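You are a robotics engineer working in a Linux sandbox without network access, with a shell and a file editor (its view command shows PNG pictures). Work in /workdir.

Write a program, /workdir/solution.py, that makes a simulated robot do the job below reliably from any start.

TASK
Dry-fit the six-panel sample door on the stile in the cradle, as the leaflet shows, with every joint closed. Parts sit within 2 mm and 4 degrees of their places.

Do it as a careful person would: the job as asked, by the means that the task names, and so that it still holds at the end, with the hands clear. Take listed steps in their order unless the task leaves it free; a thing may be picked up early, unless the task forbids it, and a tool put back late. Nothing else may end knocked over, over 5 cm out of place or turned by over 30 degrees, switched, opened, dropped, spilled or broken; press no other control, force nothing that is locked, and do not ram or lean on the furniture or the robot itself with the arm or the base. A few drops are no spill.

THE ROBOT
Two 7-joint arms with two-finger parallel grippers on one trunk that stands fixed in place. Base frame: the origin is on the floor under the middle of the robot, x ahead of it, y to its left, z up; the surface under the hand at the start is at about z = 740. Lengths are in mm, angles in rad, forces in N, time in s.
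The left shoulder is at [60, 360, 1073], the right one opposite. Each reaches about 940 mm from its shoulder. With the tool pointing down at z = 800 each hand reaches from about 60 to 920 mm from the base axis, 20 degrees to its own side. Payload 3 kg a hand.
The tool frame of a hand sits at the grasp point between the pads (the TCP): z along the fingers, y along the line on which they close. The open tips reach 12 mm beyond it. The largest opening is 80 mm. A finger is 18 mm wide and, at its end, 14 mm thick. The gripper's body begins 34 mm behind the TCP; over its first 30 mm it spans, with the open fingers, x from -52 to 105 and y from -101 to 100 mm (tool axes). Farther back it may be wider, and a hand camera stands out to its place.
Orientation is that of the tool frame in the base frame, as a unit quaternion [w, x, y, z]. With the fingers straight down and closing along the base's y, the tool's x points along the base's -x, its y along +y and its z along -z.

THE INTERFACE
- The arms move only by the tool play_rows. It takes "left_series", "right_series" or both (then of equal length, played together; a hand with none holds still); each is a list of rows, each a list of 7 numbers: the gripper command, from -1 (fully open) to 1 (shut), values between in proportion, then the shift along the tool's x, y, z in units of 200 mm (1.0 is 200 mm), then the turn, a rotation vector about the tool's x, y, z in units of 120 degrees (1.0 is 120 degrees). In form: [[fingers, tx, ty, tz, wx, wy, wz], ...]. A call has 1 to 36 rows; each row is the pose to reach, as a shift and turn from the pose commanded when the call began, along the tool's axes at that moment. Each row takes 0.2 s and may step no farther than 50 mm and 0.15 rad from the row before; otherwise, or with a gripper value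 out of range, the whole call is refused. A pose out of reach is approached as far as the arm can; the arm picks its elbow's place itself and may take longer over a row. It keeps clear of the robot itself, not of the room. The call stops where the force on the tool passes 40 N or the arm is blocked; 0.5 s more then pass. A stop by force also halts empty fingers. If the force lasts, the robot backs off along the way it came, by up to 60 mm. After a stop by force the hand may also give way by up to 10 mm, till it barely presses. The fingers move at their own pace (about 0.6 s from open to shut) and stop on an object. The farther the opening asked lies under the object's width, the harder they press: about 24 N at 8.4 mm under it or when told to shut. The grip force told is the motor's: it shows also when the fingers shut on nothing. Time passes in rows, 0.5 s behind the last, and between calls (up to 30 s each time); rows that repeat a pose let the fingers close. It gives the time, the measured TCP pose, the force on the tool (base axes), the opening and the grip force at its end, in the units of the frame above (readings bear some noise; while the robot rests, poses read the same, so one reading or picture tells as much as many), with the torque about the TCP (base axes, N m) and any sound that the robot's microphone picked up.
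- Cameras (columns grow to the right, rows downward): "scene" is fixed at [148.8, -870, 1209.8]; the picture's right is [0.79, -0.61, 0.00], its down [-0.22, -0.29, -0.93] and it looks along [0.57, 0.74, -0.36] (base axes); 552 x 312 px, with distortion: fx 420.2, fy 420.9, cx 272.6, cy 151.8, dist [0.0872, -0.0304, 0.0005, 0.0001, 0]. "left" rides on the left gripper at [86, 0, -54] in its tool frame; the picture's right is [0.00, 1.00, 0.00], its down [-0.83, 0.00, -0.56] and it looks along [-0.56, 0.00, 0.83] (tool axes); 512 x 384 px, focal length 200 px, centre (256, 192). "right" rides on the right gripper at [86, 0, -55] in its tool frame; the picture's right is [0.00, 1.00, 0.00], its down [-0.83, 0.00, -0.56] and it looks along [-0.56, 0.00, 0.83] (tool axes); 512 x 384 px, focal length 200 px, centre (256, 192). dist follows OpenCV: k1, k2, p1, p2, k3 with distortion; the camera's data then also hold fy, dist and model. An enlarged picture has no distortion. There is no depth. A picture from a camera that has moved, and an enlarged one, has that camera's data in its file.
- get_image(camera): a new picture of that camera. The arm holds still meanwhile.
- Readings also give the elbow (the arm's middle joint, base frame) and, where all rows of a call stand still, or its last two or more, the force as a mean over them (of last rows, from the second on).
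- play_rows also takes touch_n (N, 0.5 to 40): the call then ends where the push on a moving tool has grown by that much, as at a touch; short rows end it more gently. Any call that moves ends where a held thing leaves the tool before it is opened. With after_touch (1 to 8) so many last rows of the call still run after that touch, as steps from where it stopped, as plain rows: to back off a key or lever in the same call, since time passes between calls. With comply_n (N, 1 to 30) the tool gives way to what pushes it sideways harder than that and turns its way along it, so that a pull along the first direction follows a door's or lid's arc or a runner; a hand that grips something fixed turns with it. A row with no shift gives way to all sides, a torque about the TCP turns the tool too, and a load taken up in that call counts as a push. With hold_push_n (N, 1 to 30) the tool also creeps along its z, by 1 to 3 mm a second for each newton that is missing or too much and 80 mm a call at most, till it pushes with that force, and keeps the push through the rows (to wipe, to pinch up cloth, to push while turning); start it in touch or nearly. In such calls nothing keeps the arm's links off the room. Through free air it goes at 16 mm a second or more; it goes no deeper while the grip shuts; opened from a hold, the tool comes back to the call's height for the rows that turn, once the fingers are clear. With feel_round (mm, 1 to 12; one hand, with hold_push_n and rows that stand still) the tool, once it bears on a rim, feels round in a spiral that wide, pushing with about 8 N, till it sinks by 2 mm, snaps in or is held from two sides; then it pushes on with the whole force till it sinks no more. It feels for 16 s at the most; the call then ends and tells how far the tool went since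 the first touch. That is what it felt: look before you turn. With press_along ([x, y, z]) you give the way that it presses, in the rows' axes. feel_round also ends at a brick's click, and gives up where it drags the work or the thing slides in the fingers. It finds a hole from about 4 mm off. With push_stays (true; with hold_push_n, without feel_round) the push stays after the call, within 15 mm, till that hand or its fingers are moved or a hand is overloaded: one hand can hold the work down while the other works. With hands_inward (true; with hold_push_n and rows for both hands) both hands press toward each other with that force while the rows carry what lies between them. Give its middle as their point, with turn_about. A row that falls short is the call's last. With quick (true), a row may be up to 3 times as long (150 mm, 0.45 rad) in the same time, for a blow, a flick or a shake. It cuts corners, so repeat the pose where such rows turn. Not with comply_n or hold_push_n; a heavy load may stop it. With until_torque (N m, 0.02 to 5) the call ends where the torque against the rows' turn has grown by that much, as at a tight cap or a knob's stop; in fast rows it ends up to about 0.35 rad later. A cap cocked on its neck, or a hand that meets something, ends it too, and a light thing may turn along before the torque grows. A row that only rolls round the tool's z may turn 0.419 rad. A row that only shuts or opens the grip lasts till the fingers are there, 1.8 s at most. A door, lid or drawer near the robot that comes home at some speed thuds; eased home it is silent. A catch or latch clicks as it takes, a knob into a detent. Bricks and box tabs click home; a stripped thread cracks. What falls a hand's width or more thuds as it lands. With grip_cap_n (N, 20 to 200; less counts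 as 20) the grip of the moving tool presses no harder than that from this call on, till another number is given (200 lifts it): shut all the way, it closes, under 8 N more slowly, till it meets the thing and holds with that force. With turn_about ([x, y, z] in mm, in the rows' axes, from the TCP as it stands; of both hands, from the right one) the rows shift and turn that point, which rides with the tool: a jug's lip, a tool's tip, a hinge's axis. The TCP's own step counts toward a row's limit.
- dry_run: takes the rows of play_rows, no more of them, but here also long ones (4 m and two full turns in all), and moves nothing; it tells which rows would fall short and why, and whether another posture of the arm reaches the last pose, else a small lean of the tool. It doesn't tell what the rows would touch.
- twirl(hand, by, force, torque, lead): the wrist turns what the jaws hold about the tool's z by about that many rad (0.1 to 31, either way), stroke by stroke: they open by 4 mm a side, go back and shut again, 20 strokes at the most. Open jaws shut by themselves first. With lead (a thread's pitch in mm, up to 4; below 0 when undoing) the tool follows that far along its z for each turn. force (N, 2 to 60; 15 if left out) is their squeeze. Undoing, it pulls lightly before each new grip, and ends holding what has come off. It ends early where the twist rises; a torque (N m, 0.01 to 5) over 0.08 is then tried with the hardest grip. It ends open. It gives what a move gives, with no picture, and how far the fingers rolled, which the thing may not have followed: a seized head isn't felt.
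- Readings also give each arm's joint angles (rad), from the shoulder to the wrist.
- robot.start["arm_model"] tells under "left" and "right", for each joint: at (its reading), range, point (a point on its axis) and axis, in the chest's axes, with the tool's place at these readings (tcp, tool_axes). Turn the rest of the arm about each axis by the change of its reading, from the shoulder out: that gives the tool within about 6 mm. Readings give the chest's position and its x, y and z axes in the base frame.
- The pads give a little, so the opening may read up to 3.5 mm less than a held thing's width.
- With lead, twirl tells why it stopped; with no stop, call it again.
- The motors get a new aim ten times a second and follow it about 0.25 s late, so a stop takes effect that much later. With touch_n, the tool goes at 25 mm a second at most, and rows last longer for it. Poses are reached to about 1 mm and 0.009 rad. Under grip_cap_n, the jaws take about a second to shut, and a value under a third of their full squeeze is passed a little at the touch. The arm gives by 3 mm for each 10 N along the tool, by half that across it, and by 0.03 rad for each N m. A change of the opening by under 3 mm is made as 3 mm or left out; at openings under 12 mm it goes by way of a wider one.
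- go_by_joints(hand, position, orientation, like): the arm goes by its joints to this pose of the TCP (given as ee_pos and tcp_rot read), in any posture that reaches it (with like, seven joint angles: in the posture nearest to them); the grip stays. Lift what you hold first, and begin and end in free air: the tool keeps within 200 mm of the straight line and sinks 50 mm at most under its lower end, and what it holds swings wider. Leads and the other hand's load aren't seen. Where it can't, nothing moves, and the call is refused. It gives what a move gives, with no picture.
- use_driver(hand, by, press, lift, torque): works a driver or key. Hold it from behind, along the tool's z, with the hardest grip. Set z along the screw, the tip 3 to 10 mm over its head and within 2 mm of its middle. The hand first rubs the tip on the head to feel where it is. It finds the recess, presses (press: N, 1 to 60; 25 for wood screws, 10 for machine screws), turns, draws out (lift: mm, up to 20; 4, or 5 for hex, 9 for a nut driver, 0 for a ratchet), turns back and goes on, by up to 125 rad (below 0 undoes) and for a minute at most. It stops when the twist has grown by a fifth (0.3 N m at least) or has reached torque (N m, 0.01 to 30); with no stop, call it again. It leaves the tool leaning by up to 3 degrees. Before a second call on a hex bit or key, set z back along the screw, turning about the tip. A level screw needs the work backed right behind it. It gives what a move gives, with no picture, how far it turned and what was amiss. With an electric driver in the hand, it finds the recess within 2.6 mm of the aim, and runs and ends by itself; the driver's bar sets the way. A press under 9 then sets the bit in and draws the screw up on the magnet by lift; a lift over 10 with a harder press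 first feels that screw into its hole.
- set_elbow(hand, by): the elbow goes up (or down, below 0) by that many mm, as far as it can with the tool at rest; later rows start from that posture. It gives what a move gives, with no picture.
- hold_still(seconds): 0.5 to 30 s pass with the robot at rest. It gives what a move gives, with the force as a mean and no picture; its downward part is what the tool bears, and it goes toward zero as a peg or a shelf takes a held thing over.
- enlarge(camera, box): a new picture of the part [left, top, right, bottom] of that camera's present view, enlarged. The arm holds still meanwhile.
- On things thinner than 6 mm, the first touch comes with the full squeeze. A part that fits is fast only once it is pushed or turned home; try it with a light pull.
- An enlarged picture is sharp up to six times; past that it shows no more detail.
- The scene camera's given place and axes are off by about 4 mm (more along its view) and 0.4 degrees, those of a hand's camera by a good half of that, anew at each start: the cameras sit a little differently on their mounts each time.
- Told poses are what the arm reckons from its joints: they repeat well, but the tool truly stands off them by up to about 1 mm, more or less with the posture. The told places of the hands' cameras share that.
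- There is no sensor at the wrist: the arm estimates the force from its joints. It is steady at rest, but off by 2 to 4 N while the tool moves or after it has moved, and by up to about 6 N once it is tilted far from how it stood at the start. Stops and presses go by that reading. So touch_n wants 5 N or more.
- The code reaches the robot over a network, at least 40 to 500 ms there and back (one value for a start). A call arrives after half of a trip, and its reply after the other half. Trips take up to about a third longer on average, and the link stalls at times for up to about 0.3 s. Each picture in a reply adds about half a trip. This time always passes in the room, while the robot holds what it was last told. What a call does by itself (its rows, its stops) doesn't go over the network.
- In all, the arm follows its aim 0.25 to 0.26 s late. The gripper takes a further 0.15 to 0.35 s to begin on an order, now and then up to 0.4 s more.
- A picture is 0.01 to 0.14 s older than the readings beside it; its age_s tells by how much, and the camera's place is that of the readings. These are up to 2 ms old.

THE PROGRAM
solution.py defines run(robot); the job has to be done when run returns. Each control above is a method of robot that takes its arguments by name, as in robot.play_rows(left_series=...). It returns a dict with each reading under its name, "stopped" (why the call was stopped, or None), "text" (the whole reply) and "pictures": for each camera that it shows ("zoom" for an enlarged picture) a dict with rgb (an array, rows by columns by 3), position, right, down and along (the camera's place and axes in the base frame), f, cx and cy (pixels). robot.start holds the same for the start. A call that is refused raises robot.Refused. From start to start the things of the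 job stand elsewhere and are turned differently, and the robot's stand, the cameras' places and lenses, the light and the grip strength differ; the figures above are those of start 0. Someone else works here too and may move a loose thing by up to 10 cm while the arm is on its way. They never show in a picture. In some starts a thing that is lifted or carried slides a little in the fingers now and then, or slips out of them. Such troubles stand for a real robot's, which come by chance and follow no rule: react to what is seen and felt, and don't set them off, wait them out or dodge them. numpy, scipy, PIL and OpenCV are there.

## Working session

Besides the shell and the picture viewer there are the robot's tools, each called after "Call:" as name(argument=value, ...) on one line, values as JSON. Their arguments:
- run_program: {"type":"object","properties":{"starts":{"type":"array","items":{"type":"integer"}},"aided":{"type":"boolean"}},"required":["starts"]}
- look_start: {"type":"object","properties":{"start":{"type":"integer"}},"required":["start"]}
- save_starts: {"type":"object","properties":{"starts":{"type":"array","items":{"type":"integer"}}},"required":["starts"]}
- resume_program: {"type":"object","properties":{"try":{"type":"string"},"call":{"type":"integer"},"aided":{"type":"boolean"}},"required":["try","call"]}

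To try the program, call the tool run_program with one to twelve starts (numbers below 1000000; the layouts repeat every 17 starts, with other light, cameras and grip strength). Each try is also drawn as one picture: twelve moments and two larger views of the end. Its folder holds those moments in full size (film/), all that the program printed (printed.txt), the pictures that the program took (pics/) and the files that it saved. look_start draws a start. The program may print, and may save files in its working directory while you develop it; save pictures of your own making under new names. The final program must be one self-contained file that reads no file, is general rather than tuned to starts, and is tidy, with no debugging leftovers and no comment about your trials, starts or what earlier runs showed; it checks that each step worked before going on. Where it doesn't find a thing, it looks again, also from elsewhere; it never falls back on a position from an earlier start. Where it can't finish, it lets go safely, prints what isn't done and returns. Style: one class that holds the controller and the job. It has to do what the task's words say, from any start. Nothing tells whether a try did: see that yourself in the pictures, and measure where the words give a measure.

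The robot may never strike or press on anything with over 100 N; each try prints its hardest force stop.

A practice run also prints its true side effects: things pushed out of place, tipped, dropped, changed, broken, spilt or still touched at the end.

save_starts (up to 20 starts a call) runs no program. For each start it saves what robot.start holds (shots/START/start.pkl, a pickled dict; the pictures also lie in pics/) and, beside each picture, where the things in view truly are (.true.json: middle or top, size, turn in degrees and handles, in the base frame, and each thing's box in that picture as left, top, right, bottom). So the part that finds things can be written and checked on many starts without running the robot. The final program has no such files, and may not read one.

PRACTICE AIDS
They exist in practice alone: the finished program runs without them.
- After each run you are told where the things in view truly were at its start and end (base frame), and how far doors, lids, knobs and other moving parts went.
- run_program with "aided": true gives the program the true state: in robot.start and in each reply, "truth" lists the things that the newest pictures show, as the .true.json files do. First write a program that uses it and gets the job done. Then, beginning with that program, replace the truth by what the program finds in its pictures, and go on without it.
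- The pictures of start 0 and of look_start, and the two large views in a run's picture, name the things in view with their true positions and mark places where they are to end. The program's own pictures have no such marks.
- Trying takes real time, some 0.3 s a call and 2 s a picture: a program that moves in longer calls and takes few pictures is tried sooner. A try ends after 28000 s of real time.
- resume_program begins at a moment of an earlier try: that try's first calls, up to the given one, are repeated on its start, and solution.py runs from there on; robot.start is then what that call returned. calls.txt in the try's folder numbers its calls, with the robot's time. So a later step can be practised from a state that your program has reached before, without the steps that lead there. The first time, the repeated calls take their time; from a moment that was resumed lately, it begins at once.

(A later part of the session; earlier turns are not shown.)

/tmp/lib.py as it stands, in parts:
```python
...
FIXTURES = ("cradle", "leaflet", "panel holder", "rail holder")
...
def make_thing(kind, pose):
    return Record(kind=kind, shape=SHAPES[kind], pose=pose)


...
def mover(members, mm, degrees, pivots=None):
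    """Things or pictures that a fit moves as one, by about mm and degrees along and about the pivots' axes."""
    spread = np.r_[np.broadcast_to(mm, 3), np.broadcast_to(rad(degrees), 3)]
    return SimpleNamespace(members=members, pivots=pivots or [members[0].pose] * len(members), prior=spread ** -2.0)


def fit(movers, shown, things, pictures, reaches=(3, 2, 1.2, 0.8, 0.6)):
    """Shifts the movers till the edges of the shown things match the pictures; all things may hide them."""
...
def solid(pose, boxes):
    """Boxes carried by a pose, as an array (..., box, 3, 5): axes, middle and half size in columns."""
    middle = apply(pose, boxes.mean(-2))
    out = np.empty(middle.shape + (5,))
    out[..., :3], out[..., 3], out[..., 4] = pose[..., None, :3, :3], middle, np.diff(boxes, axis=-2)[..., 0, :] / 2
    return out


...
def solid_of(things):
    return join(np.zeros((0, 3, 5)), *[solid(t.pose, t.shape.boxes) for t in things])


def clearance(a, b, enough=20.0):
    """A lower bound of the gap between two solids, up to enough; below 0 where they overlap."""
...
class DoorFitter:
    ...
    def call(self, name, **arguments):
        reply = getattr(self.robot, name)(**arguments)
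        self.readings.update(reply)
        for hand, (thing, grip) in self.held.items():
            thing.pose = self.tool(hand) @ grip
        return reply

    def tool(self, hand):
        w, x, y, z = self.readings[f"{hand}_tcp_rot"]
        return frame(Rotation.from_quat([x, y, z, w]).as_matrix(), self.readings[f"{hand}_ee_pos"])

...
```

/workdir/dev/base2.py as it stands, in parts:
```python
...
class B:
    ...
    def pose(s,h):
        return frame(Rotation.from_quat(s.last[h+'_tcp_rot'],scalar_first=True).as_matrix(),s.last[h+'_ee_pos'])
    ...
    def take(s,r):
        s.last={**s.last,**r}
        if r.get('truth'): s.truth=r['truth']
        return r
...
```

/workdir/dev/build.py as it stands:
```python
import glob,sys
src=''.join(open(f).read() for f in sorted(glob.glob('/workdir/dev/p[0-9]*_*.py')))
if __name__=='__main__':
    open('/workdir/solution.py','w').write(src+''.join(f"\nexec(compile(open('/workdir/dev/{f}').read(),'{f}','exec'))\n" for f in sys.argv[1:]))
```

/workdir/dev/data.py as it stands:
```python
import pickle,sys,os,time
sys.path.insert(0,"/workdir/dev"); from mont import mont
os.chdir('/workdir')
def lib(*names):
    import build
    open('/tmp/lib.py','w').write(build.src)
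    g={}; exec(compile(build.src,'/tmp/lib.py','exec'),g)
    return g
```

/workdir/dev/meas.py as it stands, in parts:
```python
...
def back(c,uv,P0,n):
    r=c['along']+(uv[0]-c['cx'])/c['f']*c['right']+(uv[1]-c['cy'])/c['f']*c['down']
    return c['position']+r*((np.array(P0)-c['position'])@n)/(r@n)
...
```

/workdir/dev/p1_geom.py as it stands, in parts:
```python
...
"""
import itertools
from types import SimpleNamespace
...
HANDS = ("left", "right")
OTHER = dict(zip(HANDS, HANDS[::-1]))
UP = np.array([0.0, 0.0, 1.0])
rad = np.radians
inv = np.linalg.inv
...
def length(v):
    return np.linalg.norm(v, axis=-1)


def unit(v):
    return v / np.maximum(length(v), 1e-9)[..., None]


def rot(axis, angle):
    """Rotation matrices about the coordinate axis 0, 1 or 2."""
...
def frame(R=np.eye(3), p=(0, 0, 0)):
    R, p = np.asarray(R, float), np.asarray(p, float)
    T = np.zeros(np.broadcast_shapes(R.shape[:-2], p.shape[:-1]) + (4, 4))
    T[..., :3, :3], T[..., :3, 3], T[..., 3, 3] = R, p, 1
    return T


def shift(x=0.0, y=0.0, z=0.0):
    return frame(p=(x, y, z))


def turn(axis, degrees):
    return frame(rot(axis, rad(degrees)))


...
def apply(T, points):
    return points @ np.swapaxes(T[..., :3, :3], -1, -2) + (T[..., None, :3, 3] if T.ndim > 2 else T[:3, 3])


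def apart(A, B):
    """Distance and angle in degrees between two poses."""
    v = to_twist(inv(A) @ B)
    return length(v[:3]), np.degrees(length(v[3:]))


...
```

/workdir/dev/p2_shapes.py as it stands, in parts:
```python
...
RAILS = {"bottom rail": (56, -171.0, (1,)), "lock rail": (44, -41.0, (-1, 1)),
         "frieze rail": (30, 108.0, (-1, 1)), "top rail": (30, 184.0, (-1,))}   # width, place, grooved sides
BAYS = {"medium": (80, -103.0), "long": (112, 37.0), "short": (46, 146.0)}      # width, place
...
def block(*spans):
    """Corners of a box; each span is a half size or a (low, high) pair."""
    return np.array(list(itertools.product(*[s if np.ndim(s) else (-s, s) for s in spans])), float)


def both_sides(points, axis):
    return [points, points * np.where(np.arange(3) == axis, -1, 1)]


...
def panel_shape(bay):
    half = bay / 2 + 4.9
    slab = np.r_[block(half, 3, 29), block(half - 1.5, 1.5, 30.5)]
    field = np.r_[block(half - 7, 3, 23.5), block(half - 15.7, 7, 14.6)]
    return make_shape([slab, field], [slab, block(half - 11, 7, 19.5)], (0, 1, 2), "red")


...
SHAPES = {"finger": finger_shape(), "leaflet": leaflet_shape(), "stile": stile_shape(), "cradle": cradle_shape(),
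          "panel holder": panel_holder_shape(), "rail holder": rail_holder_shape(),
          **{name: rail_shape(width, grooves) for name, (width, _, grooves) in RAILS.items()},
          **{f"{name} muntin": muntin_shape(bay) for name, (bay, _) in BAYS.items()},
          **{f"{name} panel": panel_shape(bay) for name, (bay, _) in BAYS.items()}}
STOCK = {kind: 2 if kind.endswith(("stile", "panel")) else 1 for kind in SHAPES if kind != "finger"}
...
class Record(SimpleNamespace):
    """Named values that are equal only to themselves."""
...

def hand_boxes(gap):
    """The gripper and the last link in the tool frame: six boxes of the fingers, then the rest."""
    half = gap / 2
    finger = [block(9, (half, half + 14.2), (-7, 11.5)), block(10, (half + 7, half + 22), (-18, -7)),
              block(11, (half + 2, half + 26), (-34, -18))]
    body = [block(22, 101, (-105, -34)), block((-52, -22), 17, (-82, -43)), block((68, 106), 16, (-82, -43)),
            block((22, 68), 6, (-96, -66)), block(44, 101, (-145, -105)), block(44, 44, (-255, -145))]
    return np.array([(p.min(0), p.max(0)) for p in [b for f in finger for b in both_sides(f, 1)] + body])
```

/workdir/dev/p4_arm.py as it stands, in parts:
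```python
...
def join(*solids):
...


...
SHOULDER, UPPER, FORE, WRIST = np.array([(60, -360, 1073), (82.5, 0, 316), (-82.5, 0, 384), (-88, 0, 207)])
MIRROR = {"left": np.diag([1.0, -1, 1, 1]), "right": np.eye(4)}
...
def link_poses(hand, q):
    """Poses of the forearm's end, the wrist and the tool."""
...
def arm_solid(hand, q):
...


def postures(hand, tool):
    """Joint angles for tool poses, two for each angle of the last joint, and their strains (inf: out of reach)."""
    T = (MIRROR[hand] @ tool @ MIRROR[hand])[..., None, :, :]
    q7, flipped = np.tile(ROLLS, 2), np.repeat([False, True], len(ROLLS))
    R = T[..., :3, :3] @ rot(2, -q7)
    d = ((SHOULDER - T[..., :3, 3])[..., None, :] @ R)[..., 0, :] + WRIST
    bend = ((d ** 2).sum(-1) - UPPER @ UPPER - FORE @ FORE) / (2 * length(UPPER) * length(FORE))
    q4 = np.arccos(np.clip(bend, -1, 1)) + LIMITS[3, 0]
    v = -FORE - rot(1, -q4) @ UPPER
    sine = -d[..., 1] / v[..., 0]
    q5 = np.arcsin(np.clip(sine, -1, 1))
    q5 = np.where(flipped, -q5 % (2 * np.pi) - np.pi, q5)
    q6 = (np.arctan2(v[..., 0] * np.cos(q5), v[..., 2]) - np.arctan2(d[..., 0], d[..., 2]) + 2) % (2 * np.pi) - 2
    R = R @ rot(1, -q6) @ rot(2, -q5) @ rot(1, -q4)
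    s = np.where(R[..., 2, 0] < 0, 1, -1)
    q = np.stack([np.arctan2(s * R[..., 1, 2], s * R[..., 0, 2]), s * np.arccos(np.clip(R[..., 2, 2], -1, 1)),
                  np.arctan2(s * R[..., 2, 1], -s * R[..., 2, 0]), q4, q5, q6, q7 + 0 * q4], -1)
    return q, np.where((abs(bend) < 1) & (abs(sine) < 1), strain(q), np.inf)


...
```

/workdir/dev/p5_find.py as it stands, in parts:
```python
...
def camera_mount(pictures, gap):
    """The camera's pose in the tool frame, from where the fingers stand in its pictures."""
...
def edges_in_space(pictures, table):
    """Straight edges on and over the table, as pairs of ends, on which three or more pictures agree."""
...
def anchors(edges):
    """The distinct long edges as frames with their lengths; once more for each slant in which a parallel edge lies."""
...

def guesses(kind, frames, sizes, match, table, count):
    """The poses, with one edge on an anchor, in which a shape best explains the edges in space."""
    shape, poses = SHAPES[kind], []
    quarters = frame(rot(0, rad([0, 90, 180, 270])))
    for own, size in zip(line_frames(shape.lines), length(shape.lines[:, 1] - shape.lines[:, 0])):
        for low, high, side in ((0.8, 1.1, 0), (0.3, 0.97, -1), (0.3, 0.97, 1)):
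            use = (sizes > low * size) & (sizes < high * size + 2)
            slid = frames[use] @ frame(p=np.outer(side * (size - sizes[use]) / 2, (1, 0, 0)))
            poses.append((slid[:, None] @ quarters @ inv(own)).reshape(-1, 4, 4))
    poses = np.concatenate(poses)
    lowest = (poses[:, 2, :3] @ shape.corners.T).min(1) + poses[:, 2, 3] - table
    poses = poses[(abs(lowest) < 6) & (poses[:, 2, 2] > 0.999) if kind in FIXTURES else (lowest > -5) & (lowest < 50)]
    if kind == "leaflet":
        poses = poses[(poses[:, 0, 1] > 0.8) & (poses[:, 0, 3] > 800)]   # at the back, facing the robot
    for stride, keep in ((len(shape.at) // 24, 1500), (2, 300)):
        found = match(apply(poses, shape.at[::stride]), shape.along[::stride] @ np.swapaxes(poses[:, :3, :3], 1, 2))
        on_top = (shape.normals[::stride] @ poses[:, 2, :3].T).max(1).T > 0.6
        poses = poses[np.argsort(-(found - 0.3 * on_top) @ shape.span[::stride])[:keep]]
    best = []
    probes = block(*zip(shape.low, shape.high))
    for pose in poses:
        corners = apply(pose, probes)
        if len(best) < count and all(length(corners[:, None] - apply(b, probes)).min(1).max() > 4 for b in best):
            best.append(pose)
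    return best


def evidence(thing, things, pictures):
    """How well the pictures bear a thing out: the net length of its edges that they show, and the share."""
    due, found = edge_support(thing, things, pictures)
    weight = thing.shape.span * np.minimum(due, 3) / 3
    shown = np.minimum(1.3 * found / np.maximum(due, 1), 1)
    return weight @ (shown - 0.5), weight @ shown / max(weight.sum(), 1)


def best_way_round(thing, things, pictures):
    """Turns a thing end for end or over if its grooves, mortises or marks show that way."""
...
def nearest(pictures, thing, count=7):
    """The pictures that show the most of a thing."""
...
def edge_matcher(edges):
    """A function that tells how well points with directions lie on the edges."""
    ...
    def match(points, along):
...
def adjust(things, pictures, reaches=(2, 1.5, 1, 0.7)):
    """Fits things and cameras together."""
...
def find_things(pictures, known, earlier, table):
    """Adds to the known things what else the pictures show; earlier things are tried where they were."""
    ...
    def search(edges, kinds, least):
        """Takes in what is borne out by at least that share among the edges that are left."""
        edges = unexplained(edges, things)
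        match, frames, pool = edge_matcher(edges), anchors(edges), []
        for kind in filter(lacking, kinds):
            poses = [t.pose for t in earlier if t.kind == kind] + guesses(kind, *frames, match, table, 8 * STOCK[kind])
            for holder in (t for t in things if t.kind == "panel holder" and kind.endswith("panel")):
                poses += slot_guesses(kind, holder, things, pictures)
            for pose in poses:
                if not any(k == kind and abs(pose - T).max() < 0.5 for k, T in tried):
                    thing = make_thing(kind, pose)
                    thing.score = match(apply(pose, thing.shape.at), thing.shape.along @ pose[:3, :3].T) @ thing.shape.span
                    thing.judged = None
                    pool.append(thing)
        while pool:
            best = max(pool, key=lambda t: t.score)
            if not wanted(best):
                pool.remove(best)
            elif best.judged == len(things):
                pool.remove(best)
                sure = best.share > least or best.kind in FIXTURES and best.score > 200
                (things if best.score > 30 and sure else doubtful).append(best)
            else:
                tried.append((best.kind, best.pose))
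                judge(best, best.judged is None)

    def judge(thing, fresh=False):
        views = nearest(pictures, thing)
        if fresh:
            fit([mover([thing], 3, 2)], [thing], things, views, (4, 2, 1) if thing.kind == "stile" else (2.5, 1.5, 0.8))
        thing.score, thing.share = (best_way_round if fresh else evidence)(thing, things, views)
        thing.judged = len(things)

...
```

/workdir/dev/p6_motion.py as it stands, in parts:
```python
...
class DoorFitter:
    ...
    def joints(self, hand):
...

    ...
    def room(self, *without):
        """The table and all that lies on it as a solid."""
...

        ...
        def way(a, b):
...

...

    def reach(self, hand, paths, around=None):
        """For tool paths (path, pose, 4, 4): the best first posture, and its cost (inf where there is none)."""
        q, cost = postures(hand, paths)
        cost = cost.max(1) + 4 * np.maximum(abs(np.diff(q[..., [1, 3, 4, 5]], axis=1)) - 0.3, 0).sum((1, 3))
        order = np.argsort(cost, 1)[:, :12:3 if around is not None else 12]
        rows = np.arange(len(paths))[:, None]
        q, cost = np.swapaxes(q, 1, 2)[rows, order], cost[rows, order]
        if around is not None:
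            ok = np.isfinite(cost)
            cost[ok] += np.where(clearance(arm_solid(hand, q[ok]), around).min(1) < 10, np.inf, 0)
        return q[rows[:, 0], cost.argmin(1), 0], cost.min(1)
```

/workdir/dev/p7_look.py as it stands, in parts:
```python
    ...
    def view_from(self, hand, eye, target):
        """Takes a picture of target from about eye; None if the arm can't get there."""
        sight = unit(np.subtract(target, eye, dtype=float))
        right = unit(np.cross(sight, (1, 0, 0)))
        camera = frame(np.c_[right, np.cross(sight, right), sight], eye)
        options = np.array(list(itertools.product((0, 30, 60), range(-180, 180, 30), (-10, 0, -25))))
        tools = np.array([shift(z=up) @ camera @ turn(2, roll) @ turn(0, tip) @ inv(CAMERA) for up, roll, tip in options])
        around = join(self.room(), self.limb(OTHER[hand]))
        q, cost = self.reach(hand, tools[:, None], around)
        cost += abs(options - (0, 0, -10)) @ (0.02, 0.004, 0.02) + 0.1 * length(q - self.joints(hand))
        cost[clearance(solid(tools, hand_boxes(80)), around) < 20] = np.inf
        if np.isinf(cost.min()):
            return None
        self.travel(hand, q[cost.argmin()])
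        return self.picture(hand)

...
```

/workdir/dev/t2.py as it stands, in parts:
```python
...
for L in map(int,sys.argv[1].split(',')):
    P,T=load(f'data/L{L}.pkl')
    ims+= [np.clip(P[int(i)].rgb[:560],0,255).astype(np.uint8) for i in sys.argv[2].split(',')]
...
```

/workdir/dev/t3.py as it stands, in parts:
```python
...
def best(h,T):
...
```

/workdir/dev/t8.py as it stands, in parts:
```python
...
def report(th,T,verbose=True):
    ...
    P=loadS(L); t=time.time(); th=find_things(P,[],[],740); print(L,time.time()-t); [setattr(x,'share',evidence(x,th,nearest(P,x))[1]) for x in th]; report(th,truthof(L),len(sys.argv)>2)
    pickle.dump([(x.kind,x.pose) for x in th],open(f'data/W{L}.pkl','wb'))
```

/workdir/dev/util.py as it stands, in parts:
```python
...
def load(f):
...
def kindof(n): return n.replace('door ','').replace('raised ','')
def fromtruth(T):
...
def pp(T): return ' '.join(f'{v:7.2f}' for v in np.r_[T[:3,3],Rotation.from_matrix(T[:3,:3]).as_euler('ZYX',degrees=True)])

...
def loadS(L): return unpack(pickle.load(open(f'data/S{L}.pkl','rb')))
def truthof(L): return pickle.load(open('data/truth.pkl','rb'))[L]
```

```bash
cd /workdir/dev; cat > t9.py <<'E'
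from util import *
L=int(sys.argv[1]); P=loadS(L); T=truthof(L); th=[make_thing(k,T) for k,T in pickle.load(open(f'data/W{L}.pkl','rb'))]
adjust(th,P)
edges=edges_in_space(P,740); match=edge_matcher(edges); fr=anchors(edges); print(len(edges),len(fr[0]))
for t in T:
    k=kindof(t['name'])
    if k not in sys.argv[2]: continue
    g=guesses(k,*fr,match,740,60); d=[length(x[:3,3]-t['centre']) for x in g]
    for i in range(6):
        x=make_thing(k,g[i]); v=nearest(P,x); a=pp(x.pose); fit([mover([x],3,2)],[x],[],v,(2.5,1.5,1,.7)); s=best_way_round(x,[],v)
        print(k.ljust(14),a,f'{d[i]:.1f} {length(x.pose[:3,3]-t["centre"]):.1f} {s[0]:.0f} {s[1]:.2f}')
    x=fromtruth([t])[0]; v=nearest(P,x); fit([mover([x],3,2)],[x],[],v,(2.5,1.5,1,.7)); print(pp(x.pose),evidence(x,[],v),[i for i,e in enumerate(d) if e<4])
E
python3 t9.py 4 "panel holder" & python3 t9.py 8 stile > /tmp/b.txt; wait; cat /tmp/b.txt
```

```text
3789 4446
panel holder    687.88 -226.10  752.95   51.84    0.07    0.00 2.6 2.3 140 0.53
panel holder    691.47 -221.65  752.30 -128.01    0.57    0.00 3.8 3.3 -53 0.49
panel holder    702.75 -207.83  752.92   51.87   -0.05    0.00 21.3 21.1 -327 0.43
panel holder    694.22 -217.43  752.85   52.24   -0.61    0.00 8.5 8.2 -319 0.43
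panel holder    697.40 -214.84  753.44   51.99   -0.78    0.00 12.4 12.1 -139 0.47
panel holder    672.19 -246.77  752.87   51.87   -0.05    0.00 28.3 28.7 -485 0.39
 689.27 -224.02  754.08 -127.98    0.06    0.09 (np.float64(252.34417289819862), np.float64(0.5566098376487154)) [0, 1, 8, 9, 15]
4621 4696
stile           819.88  149.53  799.10  -89.99    0.07  180.00 113.4 113.7 -75 0.45
stile           819.91  142.90  799.03  -89.99    0.08  180.00 113.6 113.8 -108 0.43
stile           819.90  157.10  799.05   90.01   -0.08  180.00 113.6 113.9 -112 0.43
stile           821.36  153.54  799.02   89.95   -0.08 -176.84 114.8 114.3 198 0.58
stile           820.00  165.28  799.13   89.87    0.06  180.00 114.5 114.7 -112 0.43
stile           819.88  149.57  767.10  -89.99    0.07   -0.00 105.5 105.7 849 0.83
 715.13  150.30  755.50  -90.00   -0.13 -179.70 (np.float64(750.6306304575745), np.float64(0.8843174169465706)) []
stile           819.88  149.53  799.10  -89.99    0.07  180.00 31.1 30.4 -75 0.45
stile           819.91  142.90  799.03  -89.99    0.08  180.00 31.8 31.3 -108 0.43
stile           819.90  157.10  799.05   90.01   -0.08  180.00 31.9 31.3 -112 0.43
stile           821.36  153.54  799.02   89.95   -0.08 -176.84 31.2 31.2 198 0.58
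stile           820.00  165.28  799.13   89.87    0.06  180.00 34.7 34.1 -112 0.43
stile           819.88  149.57  767.10  -89.99    0.07   -0.00 1.0 0.7 849 0.83
 820.08  149.94  767.53  -90.04   -0.10    0.66 (np.float64(838.6099824190044), np.float64(0.8295929850540372)) [5, 7]
```

```bash
cd /workdir/dev; python3 - <<'E'
s=open('p5_find.py').read()
s=s.replace("def guesses(kind, frames, sizes, match, table, count):","def guesses(kind, frames, sizes, match, things, table, count):")
i=s.index("    for stride, keep in (("); j=s.index("    best = []")
s=s[:i]+'''    for stride, keep in ((len(shape.at) // 24, 2000), (2, 300)):
        found = match(apply(poses, shape.at[::stride]), shape.along[::stride] @ np.swapaxes(poses[:, :3, :3], 1, 2))
        on_top = (shape.normals[::stride] @ poses[:, 2, :3].T).max(1).T > 0.6
        score = np.where(on_top, found - 0.3, 0.4 * found) @ shape.span[::stride]
        if stride == 2:
            gap = clearance(solid(poses, shape.boxes), solid_of(things))
            afloat = (gap > 4) & (apply(poses, shape.corners)[..., 2].min(1) > table + 6)
            score = np.where(gap < -3, -np.inf, score * np.where(afloat, 0.7, 1))
        poses = poses[np.argsort(-score)[:keep]]
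'''+s[j:]
s=s.replace("guesses(kind, *frames, match, table,","guesses(kind, *frames, match, things, table,")
s=s.replace("    return weight @ (shown - 0.5), weight","    return weight @ (shown - (0.42 if thing.kind in FIXTURES else 0.5)), weight")
s=s.replace("best.kind in FIXTURES and best.score > 200","best.kind in FIXTURES and best.score > 350")
s=s.replace('(4, 2, 1) if thing.kind == "stile" else (2.5, 1.5, 0.8)','(4, 3, 2, 1) if thing.shape.high[0] > 80 else (2.5, 1.5, 0.8)')
open('p5_find.py','w').write(s)
E
export OMP_NUM_THREADS=1; (python3 t8.py 0,1,2,3,4,5 > /tmp/a.txt 2>&1 & python3 t8.py 7,8,10,12,13,15 > /tmp/b.txt 2>&1; wait); cat /tmp/a.txt /tmp/b.txt
```

```text
0 31.377662181854248
  frieze rail     742.63   43.54  754.06    2.33   89.40  -97.42    112 0.64 err 1.1 (116.0, 90)
  missing ['leaflet']
1 28.66464638710022
  missing []
2 28.291826248168945
  missing []
3 25.424166679382324
  missing []
4 28.794628143310547
  missing ['short panel']
5 24.840684175491333
  missing []
7 24.76732873916626
  short muntin    663.91   69.54  752.41  -91.56   -0.50   -0.27     55 0.61 err 2.6 (-92.0, 0)
  missing []
8 27.10364866256714
  missing []
10 26.958603143692017
  missing []
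12 29.703370094299316
  missing []
13 27.892342567443848
  missing []
15 29.28673791885376
  missing []
```

```bash
cd /workdir
cd dev; cat > t12.py <<'E'
from util import *
from t8 import report
for L in map(int,sys.argv[1].split(',')):
    P,T=load(f'data/L{L}.pkl')
    for h in HANDS:
        W=[p for p in P if p.hand==h]
        if not W: continue
        m=camera_mount(W,80.1)
        for p in W: p.pose=p.tool@m
    th=find_things(P,[],[],740); print(L,len(P)); report(th,truthof(L),False)
    pickle.dump([(x.kind,x.pose) for x in th],open(f'data/W{L}.pkl','wb'))
E
export OMP_NUM_THREADS=1; (python3 t12.py 6,9,11 > /tmp/a.txt 2>&1 & python3 t12.py 14,16 > /tmp/b.txt 2>&1; wait); cat /tmp/a.txt /tmp/b.txt
```

```text
6 12
  missing []
9 12
  panel holder    753.34 -409.43  753.46  -81.11    0.05    0.15    967 0.65 err 0.8 (-81.0, 0)
  medium panel    743.87 -349.64  779.20  -81.17   -0.02    0.44    142 0.65 err 1.1 (-81.0, 0)
  missing []
11 12
  panel holder    752.92 -316.05  752.63  -76.10    0.15    0.15    583 0.55 err 1.7 (-76.0, 0)
  missing []
14 12
  panel holder    700.89 -182.89  750.62  -68.69    0.12   -0.57    616 0.56 err 3.7 (-69.0, 0)
  cradle          818.82  199.42  765.87  -90.05    0.06    0.34    611 0.64 err -1.0 None
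  long panel      614.61 -167.94  776.35  -68.71   -0.01    0.04    241 0.73 err 3.1 (-69.0, 0)
  medium panel    679.25 -126.47  775.83  -68.67    0.07    0.97    199 0.73 err 3.7 (-69.0, 0)
  medium panel    722.98 -239.11  776.01  -68.69   -0.04    0.09    134 0.65 err 3.8 (-69.0, 0)
  short muntin    546.68  169.88  751.69  133.13   -0.03    1.58     79 0.65 err 1.9 (133.0, 0)
  missing ['long panel', 'short panel']
16 12
  medium panel    589.82 -126.10  778.54   90.00   -0.02    0.71    205 0.74 err 81.4 (-90.0, 0)
  medium panel    665.32 -215.07  778.13   89.71   -0.18   -1.84    128 0.63 err 0.9 (-90.0, 0)
  missing ['long panel']
```

```bash
cd /workdir/dev; python3 - <<'E'
s=open('p2_shapes.py').read()
i=s.index('def hand_boxes')
s=s[:i]+'''def hand_boxes(gap, back=0.0):
    """The gripper and the last link in the tool frame, drawn back by up to back: six boxes of the fingers, then the rest."""
    boxes = HAND - np.outer((back, 0), UP)
    return boxes + np.multiply.outer(np.asarray(gap) / 2, np.outer([1, -1] * 3 + [0] * 6, (0, 1, 0))[:, None])


HAND = np.array([(p.min(0), p.max(0)) for p in [
    *both_sides(block(9, (0, 14.2), (-7, 12)), 1), *both_sides(block(10, (7, 22), (-18, -7)), 1),
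    *both_sides(block(11, (2, 26), (-34, -18)), 1), block(24, 103, (-105, -32)), block((-54, -22), 19, (-82, -41)),
    block((66, 108), 18, (-84, -41)), block((22, 68), 8, (-98, -64)), block(46, 103, (-147, -103)), block(46, 46, (-255, -145))]])


# ---------------------------------------------------------------- the door

def make_place(kind, x, z, entry, releases, hosts, turned=0):
    """Where a part goes, in the frame of the stile in the cradle.

    entry is the height over its seat at which it meets its hosts, releases those at which it may be let go.
    """
    return Record(kind=kind, seat=shift(x, 0, z) @ turn(0, turned), entry=entry, releases=releases, hosts=hosts)


def make_steps():
    base = make_place("stile", 0, 0, 20, (0, 4, 8), [])
    rails = [make_place(name, x, 79, 20, (0,), [base]) for name, (_, x, _) in RAILS.items()]
    infill = [[make_place(f"{name} {part}", x, z, entry, releases, rails[k:k + 2]) for k, (name, (_, x)) in enumerate(BAYS.items())]
              for part, z, entry, releases in (("panel", 40.5, 152, (40, 52, 72, 90, 107)), ("muntin", 78, 97, (28, 34, 42, 52)),
                                               ("panel", 115.5, 77, (0, 8, 16, 24, 29, 36)))]
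    return [[base], rails, *infill, [make_place("stile", 0, 158, 20, (0, 6, 12), rails, 180)]]


STEPS = make_steps()
'''
s=s.replace("block(half - 11, 7, 19.5)]","block(half - 13, 7, 17)]")
open('p2_shapes.py','w').write(s)
E
cat > p45_grasps.py <<'E'


# ---------------------------------------------------------------- grasps

PAD, TIP = 3.4, 12.3     # how far the pads' middle and the fingertips lie beyond the TCP
PLAY, BACK = 10.0, 45.0  # how much wider than a part the fingers open; the length of a straight approach


def pick_from(table, index):
    """Rows of a record of arrays."""
    return Record(**{name: column[index] for name, column in vars(table).items()})


def stack(tables):
    return Record(**{name: np.concatenate([getattr(t, name) for t in tables]) for name in vars(tables[0])})


def grasp_bands(kind):
    """For each axis along which the fingers can close on a part: its width and where the pads' middle may lie."""
    def spread(half, step):
        return np.linspace(-half, half, 2 * int(np.ceil(half / step)) + 1)

    x = SHAPES[kind].boxes[0, 1, 0]
    if kind == "stile":
        return [(1, 22, spread(180, 30), [0], [-9, 0, 9]), (2, 32, spread(180, 30), [-13.9, -4, 0, 4, 13.9], [0])]
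    if kind.endswith("rail"):
        return [(0, 2 * x, [0], [-4, 0, 4], spread(52, 18)), (1, 22, spread(x - 7, 21), [0], spread(52, 18))]
    if kind.endswith("muntin"):
        return [(1, 22, spread(x - 8, 16), [0], [-5, 0, 5]), (2, 26, spread(x - 8, 16), [-4, 0, 4], [0])]
    return [(1, 14, spread(x - 19, 14), [0], [-11, 0, 11]), (2, 61, spread(x - 14, 14), [0], [0])]


@functools.cache
def grasps_of(kind, lean=0):
    """Grasps of a part: the tool's pose in the part's frame on the way in (meet) and once it holds (tool).

    With lean, the hand comes in askew by so many degrees and the part turns square as the fingers shut.
    """
    shape, sets = SHAPES[kind], []
    for axis, width, *spots in grasp_bands(kind):
        spots = np.array(list(itertools.product(*spots)), float)
        turns = frame(rot(axis, rad(np.arange(0, 360, 15))) @ np.roll(np.eye(3), axis - 1, 0))
        pads = (frame(p=spots)[:, None, None] @ turns[:, None] @ np.array([np.eye(4), turn(2, 180)])).reshape(-1, 4, 4)
        cost = (length(pads[:, :3, 3]) / 70) ** 2 + abs(pads[:, 1, 3]) / 20 + lean / 4
        for side in {lean, -lean}:
            sets.append(Record(meet=pads @ turn(0, side) @ shift(z=-PAD), tool=pads @ shift(z=-PAD), cost=cost,
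                               width=0 * cost + width, opening=0 * cost + min(80, width + PLAY + 0.5 * lean)))
    grasps = stack(sets)
    hands = solid(grasps.meet, hand_boxes(grasps.opening, BACK))
    return pick_from(grasps, clearance(hands, solid(np.eye(4), shape.boxes), 3) > 1.5)


def fingertip_poses(point, along, pitches, yaws=(0,)):
    """Tool poses that set both fingertips side by side, along a level direction, on a point from above."""
    along = unit(along * (1, 1, 0))
    down = frame(np.c_[np.cross(along, -UP), along, -UP], point)
    return np.array([down @ turn(2, yaw + side) @ turn(1, pitch) @ shift(7 * np.sign(pitch), 0, -TIP)
                     for side in (0, 180) for yaw in yaws for pitch in pitches])


def best_few(options, count, random):
    """A varied choice of the feasible options, leaning to the cheap ones."""
    order = np.argsort(options.cost + random.exponential(1.5, len(options.cost)))[:count]
    return pick_from(options, order[np.isfinite(options.cost[order])])


def passing_costs(givers, takers):
    """For each pair of grasps on one part: what handing it over costs; inf where the hands would meet."""
    a, b = (solid(g.tool, hand_boxes(g.width + PLAY, BACK)[:, :-1]) for g in (givers, takers))
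    gaps = np.reshape([clearance(one, b, 15) for one in a], (len(a), len(b)))
    return np.where(gaps > 3, 2.5 + 6 / np.maximum(gaps, 3), np.inf)
E
python3 - <<'E'
s=open('p1_geom.py').read()
s=s.replace("import itertools","import functools\nimport itertools")
open('p1_geom.py','w').write(s)
s=open('p6_motion.py').read()
i=s.index('    def reach(')
s=s[:i]+'''    def reach(self, hand, paths, around):
        """For tool paths (path, pose, 4, 4): the best postures along each, and their cost (inf where there are none)."""
        best, costs = np.zeros(paths.shape[:2] + (7,)), np.full(len(paths), np.inf)
        use = np.flatnonzero(within_reach(hand, paths).all(1))
        for part in np.array_split(use, len(use) // 150 + 1):
            q, cost = postures(hand, paths[part])
            cost = cost.max(1) + 4 * np.maximum(abs(np.diff(q[..., [1, 3, 4, 5]], axis=1)) - 0.35, 0).sum((1, 3))
            order, rows = np.argsort(cost, 1)[:, :12:3], np.arange(len(part))
            q, cost = np.swapaxes(q, 1, 2)[rows[:, None], order], cost[rows[:, None], order]
            ok = np.isfinite(cost)
            cost[ok] += np.where(clearance(arm_solid(hand, q[ok]), around, 12).min(1) < 10, np.inf, 0)
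            best[part], costs[part] = q[rows, cost.argmin(1)], cost.min(1)
        return best, costs
'''
open('p6_motion.py','w').write(s)
s=open('p4_arm.py').read()
s=s.replace('''def postures(hand''','''def within_reach(hand, tool):
    """A quick test that rules out most tool poses which the arm can't take."""
    to_shoulder = apply(inv(tool), apply(MIRROR[hand], SHOULDER[None]))[..., 0, :]
    return np.hypot(length(to_shoulder[..., :2]) + WRIST[0], to_shoulder[..., 2] + WRIST[2]) < length(UPPER) + length(FORE)


def postures(hand''')
open('p4_arm.py','w').write(s)
s=open('p7_look.py').read()
s=s.replace("        cost += abs(options - (0, 0, -10)) @ (0.02, 0.004, 0.02) + 0.1 * length(q - self.joints(hand))","        cost += abs(options - (0, 0, -10)) @ (0.02, 0.004, 0.02) + 0.1 * length(q[:, 0] - self.joints(hand))").replace("q[cost.argmin()])","q[cost.argmin(), 0])")
open('p7_look.py','w').write(s)
E
cat > p8_plan.py <<'E'

    # ------------------------------------------------------------ planning

    def seat(self, place):
        return self.door @ place.seat

    def station(self, hand, grasps, pose, rise, around):
        """The grasps with the cost of taking or leaving a part at pose, straight up or down over rise.

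        Their postures q are those of the hand drawn back, at the part and risen with it.
        """
        meet, tool = pose @ grasps.meet, pose @ grasps.tool
        use = np.flatnonzero(np.isfinite(grasps.cost) & (meet[:, 2, 2] < 0.3) & within_reach(hand, meet))
        gap = clearance(solid(meet[use], hand_boxes(grasps.opening[use], BACK)), around, 6)
        for height in np.arange(12, rise + 12, 20):
            use, gap = use[gap > 1.5], gap[gap > 1.5]
            gap = np.minimum(gap, clearance(solid(shift(z=height) @ meet[use], hand_boxes(grasps.width[use])), around, 6))
        use, gap = use[gap > 1.5], gap[gap > 1.5]
        q, cost = self.reach(hand, np.stack([meet @ shift(z=-BACK), meet, shift(z=rise) @ meet], 1)[use], around)
        out = pick_from(grasps, use)
        out.cost, out.q, out.pose = out.cost + cost + 3 / gap, q, np.broadcast_to(pose, tool.shape)[use]
        return pick_from(out, np.isfinite(cost))

    def pickings(self, thing, around, lean=0, pose=None):
        """For each hand, the grasps by which it can lift a part."""
        pose = thing.pose if pose is None else pose
        gaps = clearance(solid(frame(p=np.outer((0, 4, 10, 20, 35, 50, RISE), UP)) @ pose, thing.shape.boxes), around)
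        grasps = pick_from(grasps_of(thing.kind, lean), slice(None if gaps.min() > min(gaps[0], 0) - 1.5 else 0))
        if lean:
            grasps = pick_from(grasps, (grasps.width < 31) & ((pose @ grasps.meet)[:, 0, 2] > (pose @ grasps.tool)[:, 0, 2] + 0.1))
        return {hand: self.station(hand, grasps, pose, RISE, around) for hand in HANDS}

    def fittings(self, hand, grasps, place, around, flips):
        """The grasps with which a hand can put a part in its place, each with the lowest pose of release."""
        found = []
        for flip in flips:
            left = Record(meet=grasps.tool, tool=grasps.tool, width=grasps.width, opening=grasps.width + PLAY,
                          cost=grasps.cost.copy(), index=np.arange(len(grasps.cost)))
            for height in place.releases:
                fits = self.station(hand, left, shift(z=height) @ self.seat(place) @ flip, place.entry + OVER - height, around)
                fits.cost += (height - place.releases[0]) / (place.releases[-1] + 10)
                left.cost[fits.index] = np.inf
                found.append(fits)
        return stack(found)

    def meeting(self, giver, thing, give, take):
        """Cost and postures for a hand-over between two grasps: the giver's, and the taker's drawn back."""
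        taker, middle = OTHER[giver], (give[:3, 3] + take[:3, 3]) / 2
        ease = sum(TURNS @ tool[:3, 2] @ apply(MIRROR[hand], np.array([0.55, 0.75, -0.35])) for hand, tool in ((giver, give), (taker, take)))
        turns = frame(TURNS[np.argsort(-ease)[:50]]) @ frame(p=-middle)
        spots = block((590, 650), 60, (150, 230)) + (self.door[0, 3] - 820, 0, self.table)
        poses, around = (frame(p=spots)[:, None] @ turns).reshape(-1, 4, 4), self.room(thing)
        both = join(solid(poses, thing.shape.boxes), *[solid(poses @ tool, hand_boxes(70, BACK)) for tool in (give, take)])
        poses = poses[clearance(both, around, 20) > 18]
        qs, cost = [], (poses[:, 2, 3] - self.table) / 300
        for hand, tool in ((giver, give), (taker, take)):
            q, more = self.reach(hand, np.stack([poses @ tool, poses @ tool @ shift(z=-BACK)], 1), around)
            qs.append(q)
            cost += more
        for k in np.argsort(cost)[:min(12, np.isfinite(cost).sum())]:
            arms = [arm_solid(hand, q[k]) for hand, q in zip((giver, taker), qs)]
            limbs = [join(arm, solid(poses[k] @ tool, hand_boxes(70, BACK))) for arm, tool in zip(arms, (give, take))]
            part = solid(poses[k], thing.shape.boxes)
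            if min(clearance(arm[:, None], join(limb, part)).min() for arm, limb in zip(arms, limbs[::-1])) > 12:
                return cost[k], qs[0][k, 0], qs[1][k, 1]
        return np.inf, None, None

    def plan(self, thing, place, starts):
        """The cheapest way from one of the starts (for each hand, grasps) to the place, with up to two hand-overs.

        Returns the hand and grasp to begin with and either the fitting or the first hand-over; None if there is no way.
        """
        around, flips, every = self.room(thing), thing.shape.flips, grasps_of(thing.kind)
        starts = {hand: best_few(grasps, 90, self.random) for hand, grasps in starts.items() if len(grasps.cost)}
        best = Record(cost=np.inf)

        @functools.cache
        def ends(hand):
            fits = self.fittings(hand, every, place, around, flips[:1])
            return best_few(stack([Record(tool=f @ fits.tool, width=fits.width, cost=fits.cost) for f in flips]), 130, self.random)

        for hand, grasps in starts.items():
            fits = self.fittings(hand, grasps, place, around, flips)
            if len(fits.cost) and fits.cost.min() < best.cost:
                fit_ = pick_from(fits, fits.cost.argmin())
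                best = Record(cost=fit_.cost, hand=hand, grasp=pick_from(grasps, fit_.index), fitting=fit_)
        for passes in (1, 2):
            for hand, grasps in starts.items():
                if best.cost < grasps.cost.min() + 4.5 * passes or not len(ends(hand if passes == 2 else OTHER[hand]).cost):
                    continue
                takers = ends(OTHER[hand])
                if passes == 2:
                    takers = best_few(every, 150, self.random)
                    takers.cost = takers.cost + (passing_costs(takers, ends(hand)) + ends(hand).cost).min(1) + 1
                costs = grasps.cost[:, None] + passing_costs(grasps, takers) + takers.cost
                for _ in range(10):
                    i, j = np.unravel_index(costs.argmin(), costs.shape)
                    if costs[i, j] + 1.5 >= best.cost:
                        break
                    cost, *postures_ = self.meeting(hand, thing, grasps.tool[i], takers.tool[j])
                    if costs[i, j] + cost < best.cost:
                        best = Record(cost=costs[i, j] + cost, hand=hand, grasp=pick_from(grasps, i), fitting=None,
                                      taker=pick_from(takers, j), postures=postures_, passes=passes)
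                    costs[i] += 0.3
                    costs[:, j] += 0.3
                    costs[i, j] = np.inf
        return best if np.isfinite(best.cost) else None
E
python3 - <<'E'
s=open('p45_grasps.py').read()
s=s.replace('''approach

''','''approach
RISE, OVER = 70.0, 35.0  # how high a part is lifted; how far over its hosts its way down begins
TURNS = Rotation.random(1500, random_state=0).as_matrix()

''',1)
open('p45_grasps.py','w').write(s)
E
mv p45_grasps.py p4b_grasps.py; sed -i "s/p\[0-9\]\*_\*/p[0-9]*_*/" build.py; python3 -c "
import glob; print(sorted(glob.glob('p[0-9]*_*.py')))"
cat > mock.py <<'E'
from util import *
def level(T,z=None):
    e=Rotation.from_matrix(T[:3,:3]).as_euler('ZYX'); return frame(rot(2,e[0]),np.r_[T[:2,3],T[2,3] if z is None else z])
def world(L):
    T=truthof(L); W=[make_thing(k,P) for k,P in pickle.load(open(f'data/W{L}.pkl','rb'))]
    out=[t for t in fromtruth(T) if t.kind!='cradle']
    for w in W:
        if w.kind=='cradle':
            w.pose=frame(rot(2,-np.pi/2),np.r_[(w.pose[:2,3]/10).round()*10,768]); out.append(w)
        elif w.kind=='leaflet': out.append(w)
        elif sum(t.kind==w.kind for t in out)<STOCK[w.kind] and not any(length(t.pose[:3,3]-w.pose[:3,3])<8 and t.kind==w.kind for t in out):
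            t=min(T,key=lambda t:length(w.pose[:3,3]-t['centre']))
            if length(w.pose[:3,3]-t['centre'])<5: w.pose[:3,3]=t['centre']
            out.append(w)
    if not any(t.kind=='leaflet' for t in out): out.append(make_thing('leaflet',shift(1040,-420,876)@turn(2,-90)))
    return out
class R0:
    start={}
    for h in HANDS:
        q=DoorFitter.PARKED[h]; T=link_poses(h,q)[2]; x,y,z,w=Rotation.from_matrix(T[:3,:3]).as_quat()
        start.update({f'{h}_tcp_rot':[w,x,y,z],f'{h}_ee_pos':T[:3,3],f'{h}_joint angles':q,f'{h}_finger_gap':80})
def gd(g,pose): return f"ax{abs(g.tool[:3,1]).argmax()} at{(g.tool[:3,3]+PAD*g.tool[:3,2]).round()} z{(pose@g.tool)[:3,2].round(1)}"
E
cat > t13.py <<'E'
from mock import *
for L in map(int,sys.argv[1].split(',')):
    d=DoorFitter(R0); d.things=world(L); d.door=next(t for t in d.things if t.kind=='cradle').pose; print('L',L,[k for k,n in STOCK.items() if sum(x.kind==k for x in d.things)!=n])
    done=[]
    for step in STEPS:
      for place in step:
        c=[t for t in d.things if t.kind==place.kind and t not in done]
        c.sort(key=lambda t:length(t.pose[:3,3]-d.seat(place)[:3,3])+(500*(t.pose[2,2]<-.5) if place.kind=='stile' else 0)); t=c[0]; t0=time.time()
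        if apart(t.pose,d.seat(place))[0]>3:
            st=d.pickings(t,d.room(t)); n=[len(s.cost) for s in st.values()]; p=d.plan(t,place,st)
            print(' ',place.kind.ljust(13),n,f'{time.time()-t0:.0f}s',p and (f"{p.cost:.1f} {p.hand[0]} {gd(p.grasp,t.pose)} "+(f"fit {gd(p.fitting,p.fitting.pose)} h{p.fitting.pose[2,3]-d.seat(place)[2,3]:.0f}" if p.fitting else f"pass{p.passes} {gd(p.taker,t.pose)}")))
        t.pose=d.seat(place); done.append(t)
E
export OMP_NUM_THREADS=1; (python3 t13.py 8 > /tmp/a.txt 2>&1 & python3 t13.py 6 > /tmp/b.txt 2>&1; wait); cat /tmp/a.txt /tmp/b.txt
```

```text
['p1_geom.py', 'p2_shapes.py', 'p3_vision.py', 'p4_arm.py', 'p4b_grasps.py', 'p5_find.py', 'p6_motion.py', 'p7_look.py', 'p8_plan.py']
L 8 []
  bottom rail   [31, 0] 0s 5.1 l ax0 at[ 0. -4.  0.] z[ 0.  0. -1.] fit ax0 at[ 0. -4.  0.] z[1. 0. 0.] h0
  lock rail     [28, 0] 0s 2.7 l ax0 at[  0.  -4. -52.] z[-0.2  0.2 -1. ] fit ax0 at[  0.  -4. -52.] z[1.  0.  0.3] h0
  frieze rail   [54, 0] 0s 1.8 l ax0 at[ 0. -4.  0.] z[-0. -0. -1.] fit ax0 at[ 0. -4.  0.] z[1. 0. 0.] h0
  top rail      [42, 0] 0s 1.9 l ax0 at[ 0. -4. 17.] z[-0.  0. -1.] fit ax0 at[ 0. -4. 17.] z[1. 0. 0.] h0
  medium panel  [31, 42] 0s 1.4 l ax1 at[ 0.  0. 11.] z[ 0. -0. -1.] fit ax1 at[ 0.  0. 11.] z[ 0. -0. -1.] h72
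  long panel    [53, 55] 0s 1.7 l ax1 at[-28.   0.  11.] z[ 0.  -0.3 -1. ] fit ax1 at[-28.   0.  11.] z[ 0.  -0.3 -1. ] h90
  short panel   [0, 17] 0s 6.2 r ax1 at[ 9.  0. 11.] z[ 0.  -0.3 -1. ] pass1 ax1 at[ -9.  -0. -11.] z[ 0.  -0.7  0.7]
  medium muntin [69, 61] 0s 1.3 l ax1 at[0. 0. 5.] z[ 0.  0. -1.] fit ax1 at[0. 0. 5.] z[ 0.  0. -1.] h42
  long muntin   [91, 0] 0s 1.7 l ax1 at[16.  0.  5.] z[-0.1  0.2 -1. ] fit ax1 at[16.  0.  5.] z[ 0.  -0.3 -1. ] h28
  short muntin  [54, 52] 0s 6.4 l ax1 at[-14.   0.   5.] z[-0.6 -0.3 -0.7] pass1 ax2 at[0. 4. 0.] z[-0.2  1.   0. ]
  medium panel  [0, 48] 0s 5.3 r ax1 at[26.  0. 11.] z[ 0.  -0.3 -1. ] pass1 ax1 at[-13.  -0. -11.] z[ 0. -0.  1.]
  long panel    [0, 66] 0s 5.8 r ax1 at[-14.   0.  11.] z[ 0. -0. -1.] pass1 ax1 at[ 28.   0. -11.] z[-0.   0.3  1. ]
  short panel   [9, 41] 0s 2.3 r ax1 at[-9.  0. 11.] z[ 0.  -0.7 -0.7] fit ax1 at[-9.  0. 11.] z[ 0.   0.7 -0.7] h29
  stile         [0, 0] 0s None
L 6 []
  bottom rail   [69, 0] 0s 2.1 l ax0 at[ 0. -4.  0.] z[-0.  0. -1.] fit ax0 at[ 0. -4.  0.] z[1. 0. 0.] h0
  lock rail     [7, 0] 0s 2.2 l ax0 at[  0.  -4. -17.] z[ 0.5  0.2 -0.9] fit ax0 at[  0.  -4. -17.] z[ 0.9 -0.  -0.5] h0
  frieze rail   [61, 1] 0s 4.2 r ax0 at[ 0. -4. 52.] z[ 0.6  0.4 -0.7] fit ax0 at[ 0. -4. 52.] z[ 0.7  0.  -0.7] h0
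  top rail      [58, 56] 0s 2.5 r ax0 at[ 0. -4. 17.] z[-0.  0. -1.] fit ax0 at[ 0. -4. 17.] z[1. 0. 0.] h0
  medium panel  [0, 41] 0s 6.2 r ax1 at[-26.   0.  11.] z[ 0.  -0.7 -0.7] pass1 ax2 at[10.  0.  0.] z[-1.   0.3  0. ]
  long panel    [4, 55] 0s 6.5 l ax1 at[-42.   0.  11.] z[ 0.  -0.7 -0.7] pass1 ax2 at[0. 0. 0.] z[ 1.   0.3 -0. ]
  short panel   [0, 17] 0s 10.6 r ax1 at[ 9.  0. 11.] z[ 0.  -0.3 -1. ] pass2 ax1 at[ -9.   0. -11.] z[ 0.  -0.9  0.5]
  medium muntin [33, 6] 0s 9.5 l ax1 at[31.  0.  5.] z[ 0.  -0.3 -1. ] pass1 ax2 at[-16.   4.   0.] z[1.  0.2 0. ]
  long muntin   [41, 94] 1s 5.8 l ax1 at[16.  0.  5.] z[ 0.2  0.1 -1. ] pass1 ax2 at[-32.   0.   0.] z[-0.5  0.8  0. ]
  short muntin  [0, 0] 0s None
  medium panel  [0, 48] 0s 6.7 r ax1 at[26.  0. 11.] z[-0.   0.7 -0.7] pass1 ax2 at[-10.   0.   0.] z[-1.  -0.3  0. ]
  long panel    [0, 64] 0s 7.1 r ax1 at[42.  0. 11.] z[-0.   0.7 -0.7] pass1 ax2 at[12. -0.  0.] z[-1.  -0.3  0. ]
  short panel   [0, 41] 0s 11.7 r ax1 at[-9.  0. 11.] z[ 0.  -0.3 -1. ] pass2 ax1 at[  9.   0. -11.] z[-0.   1.  -0.3]
  stile         [0, 0] 0s None
```

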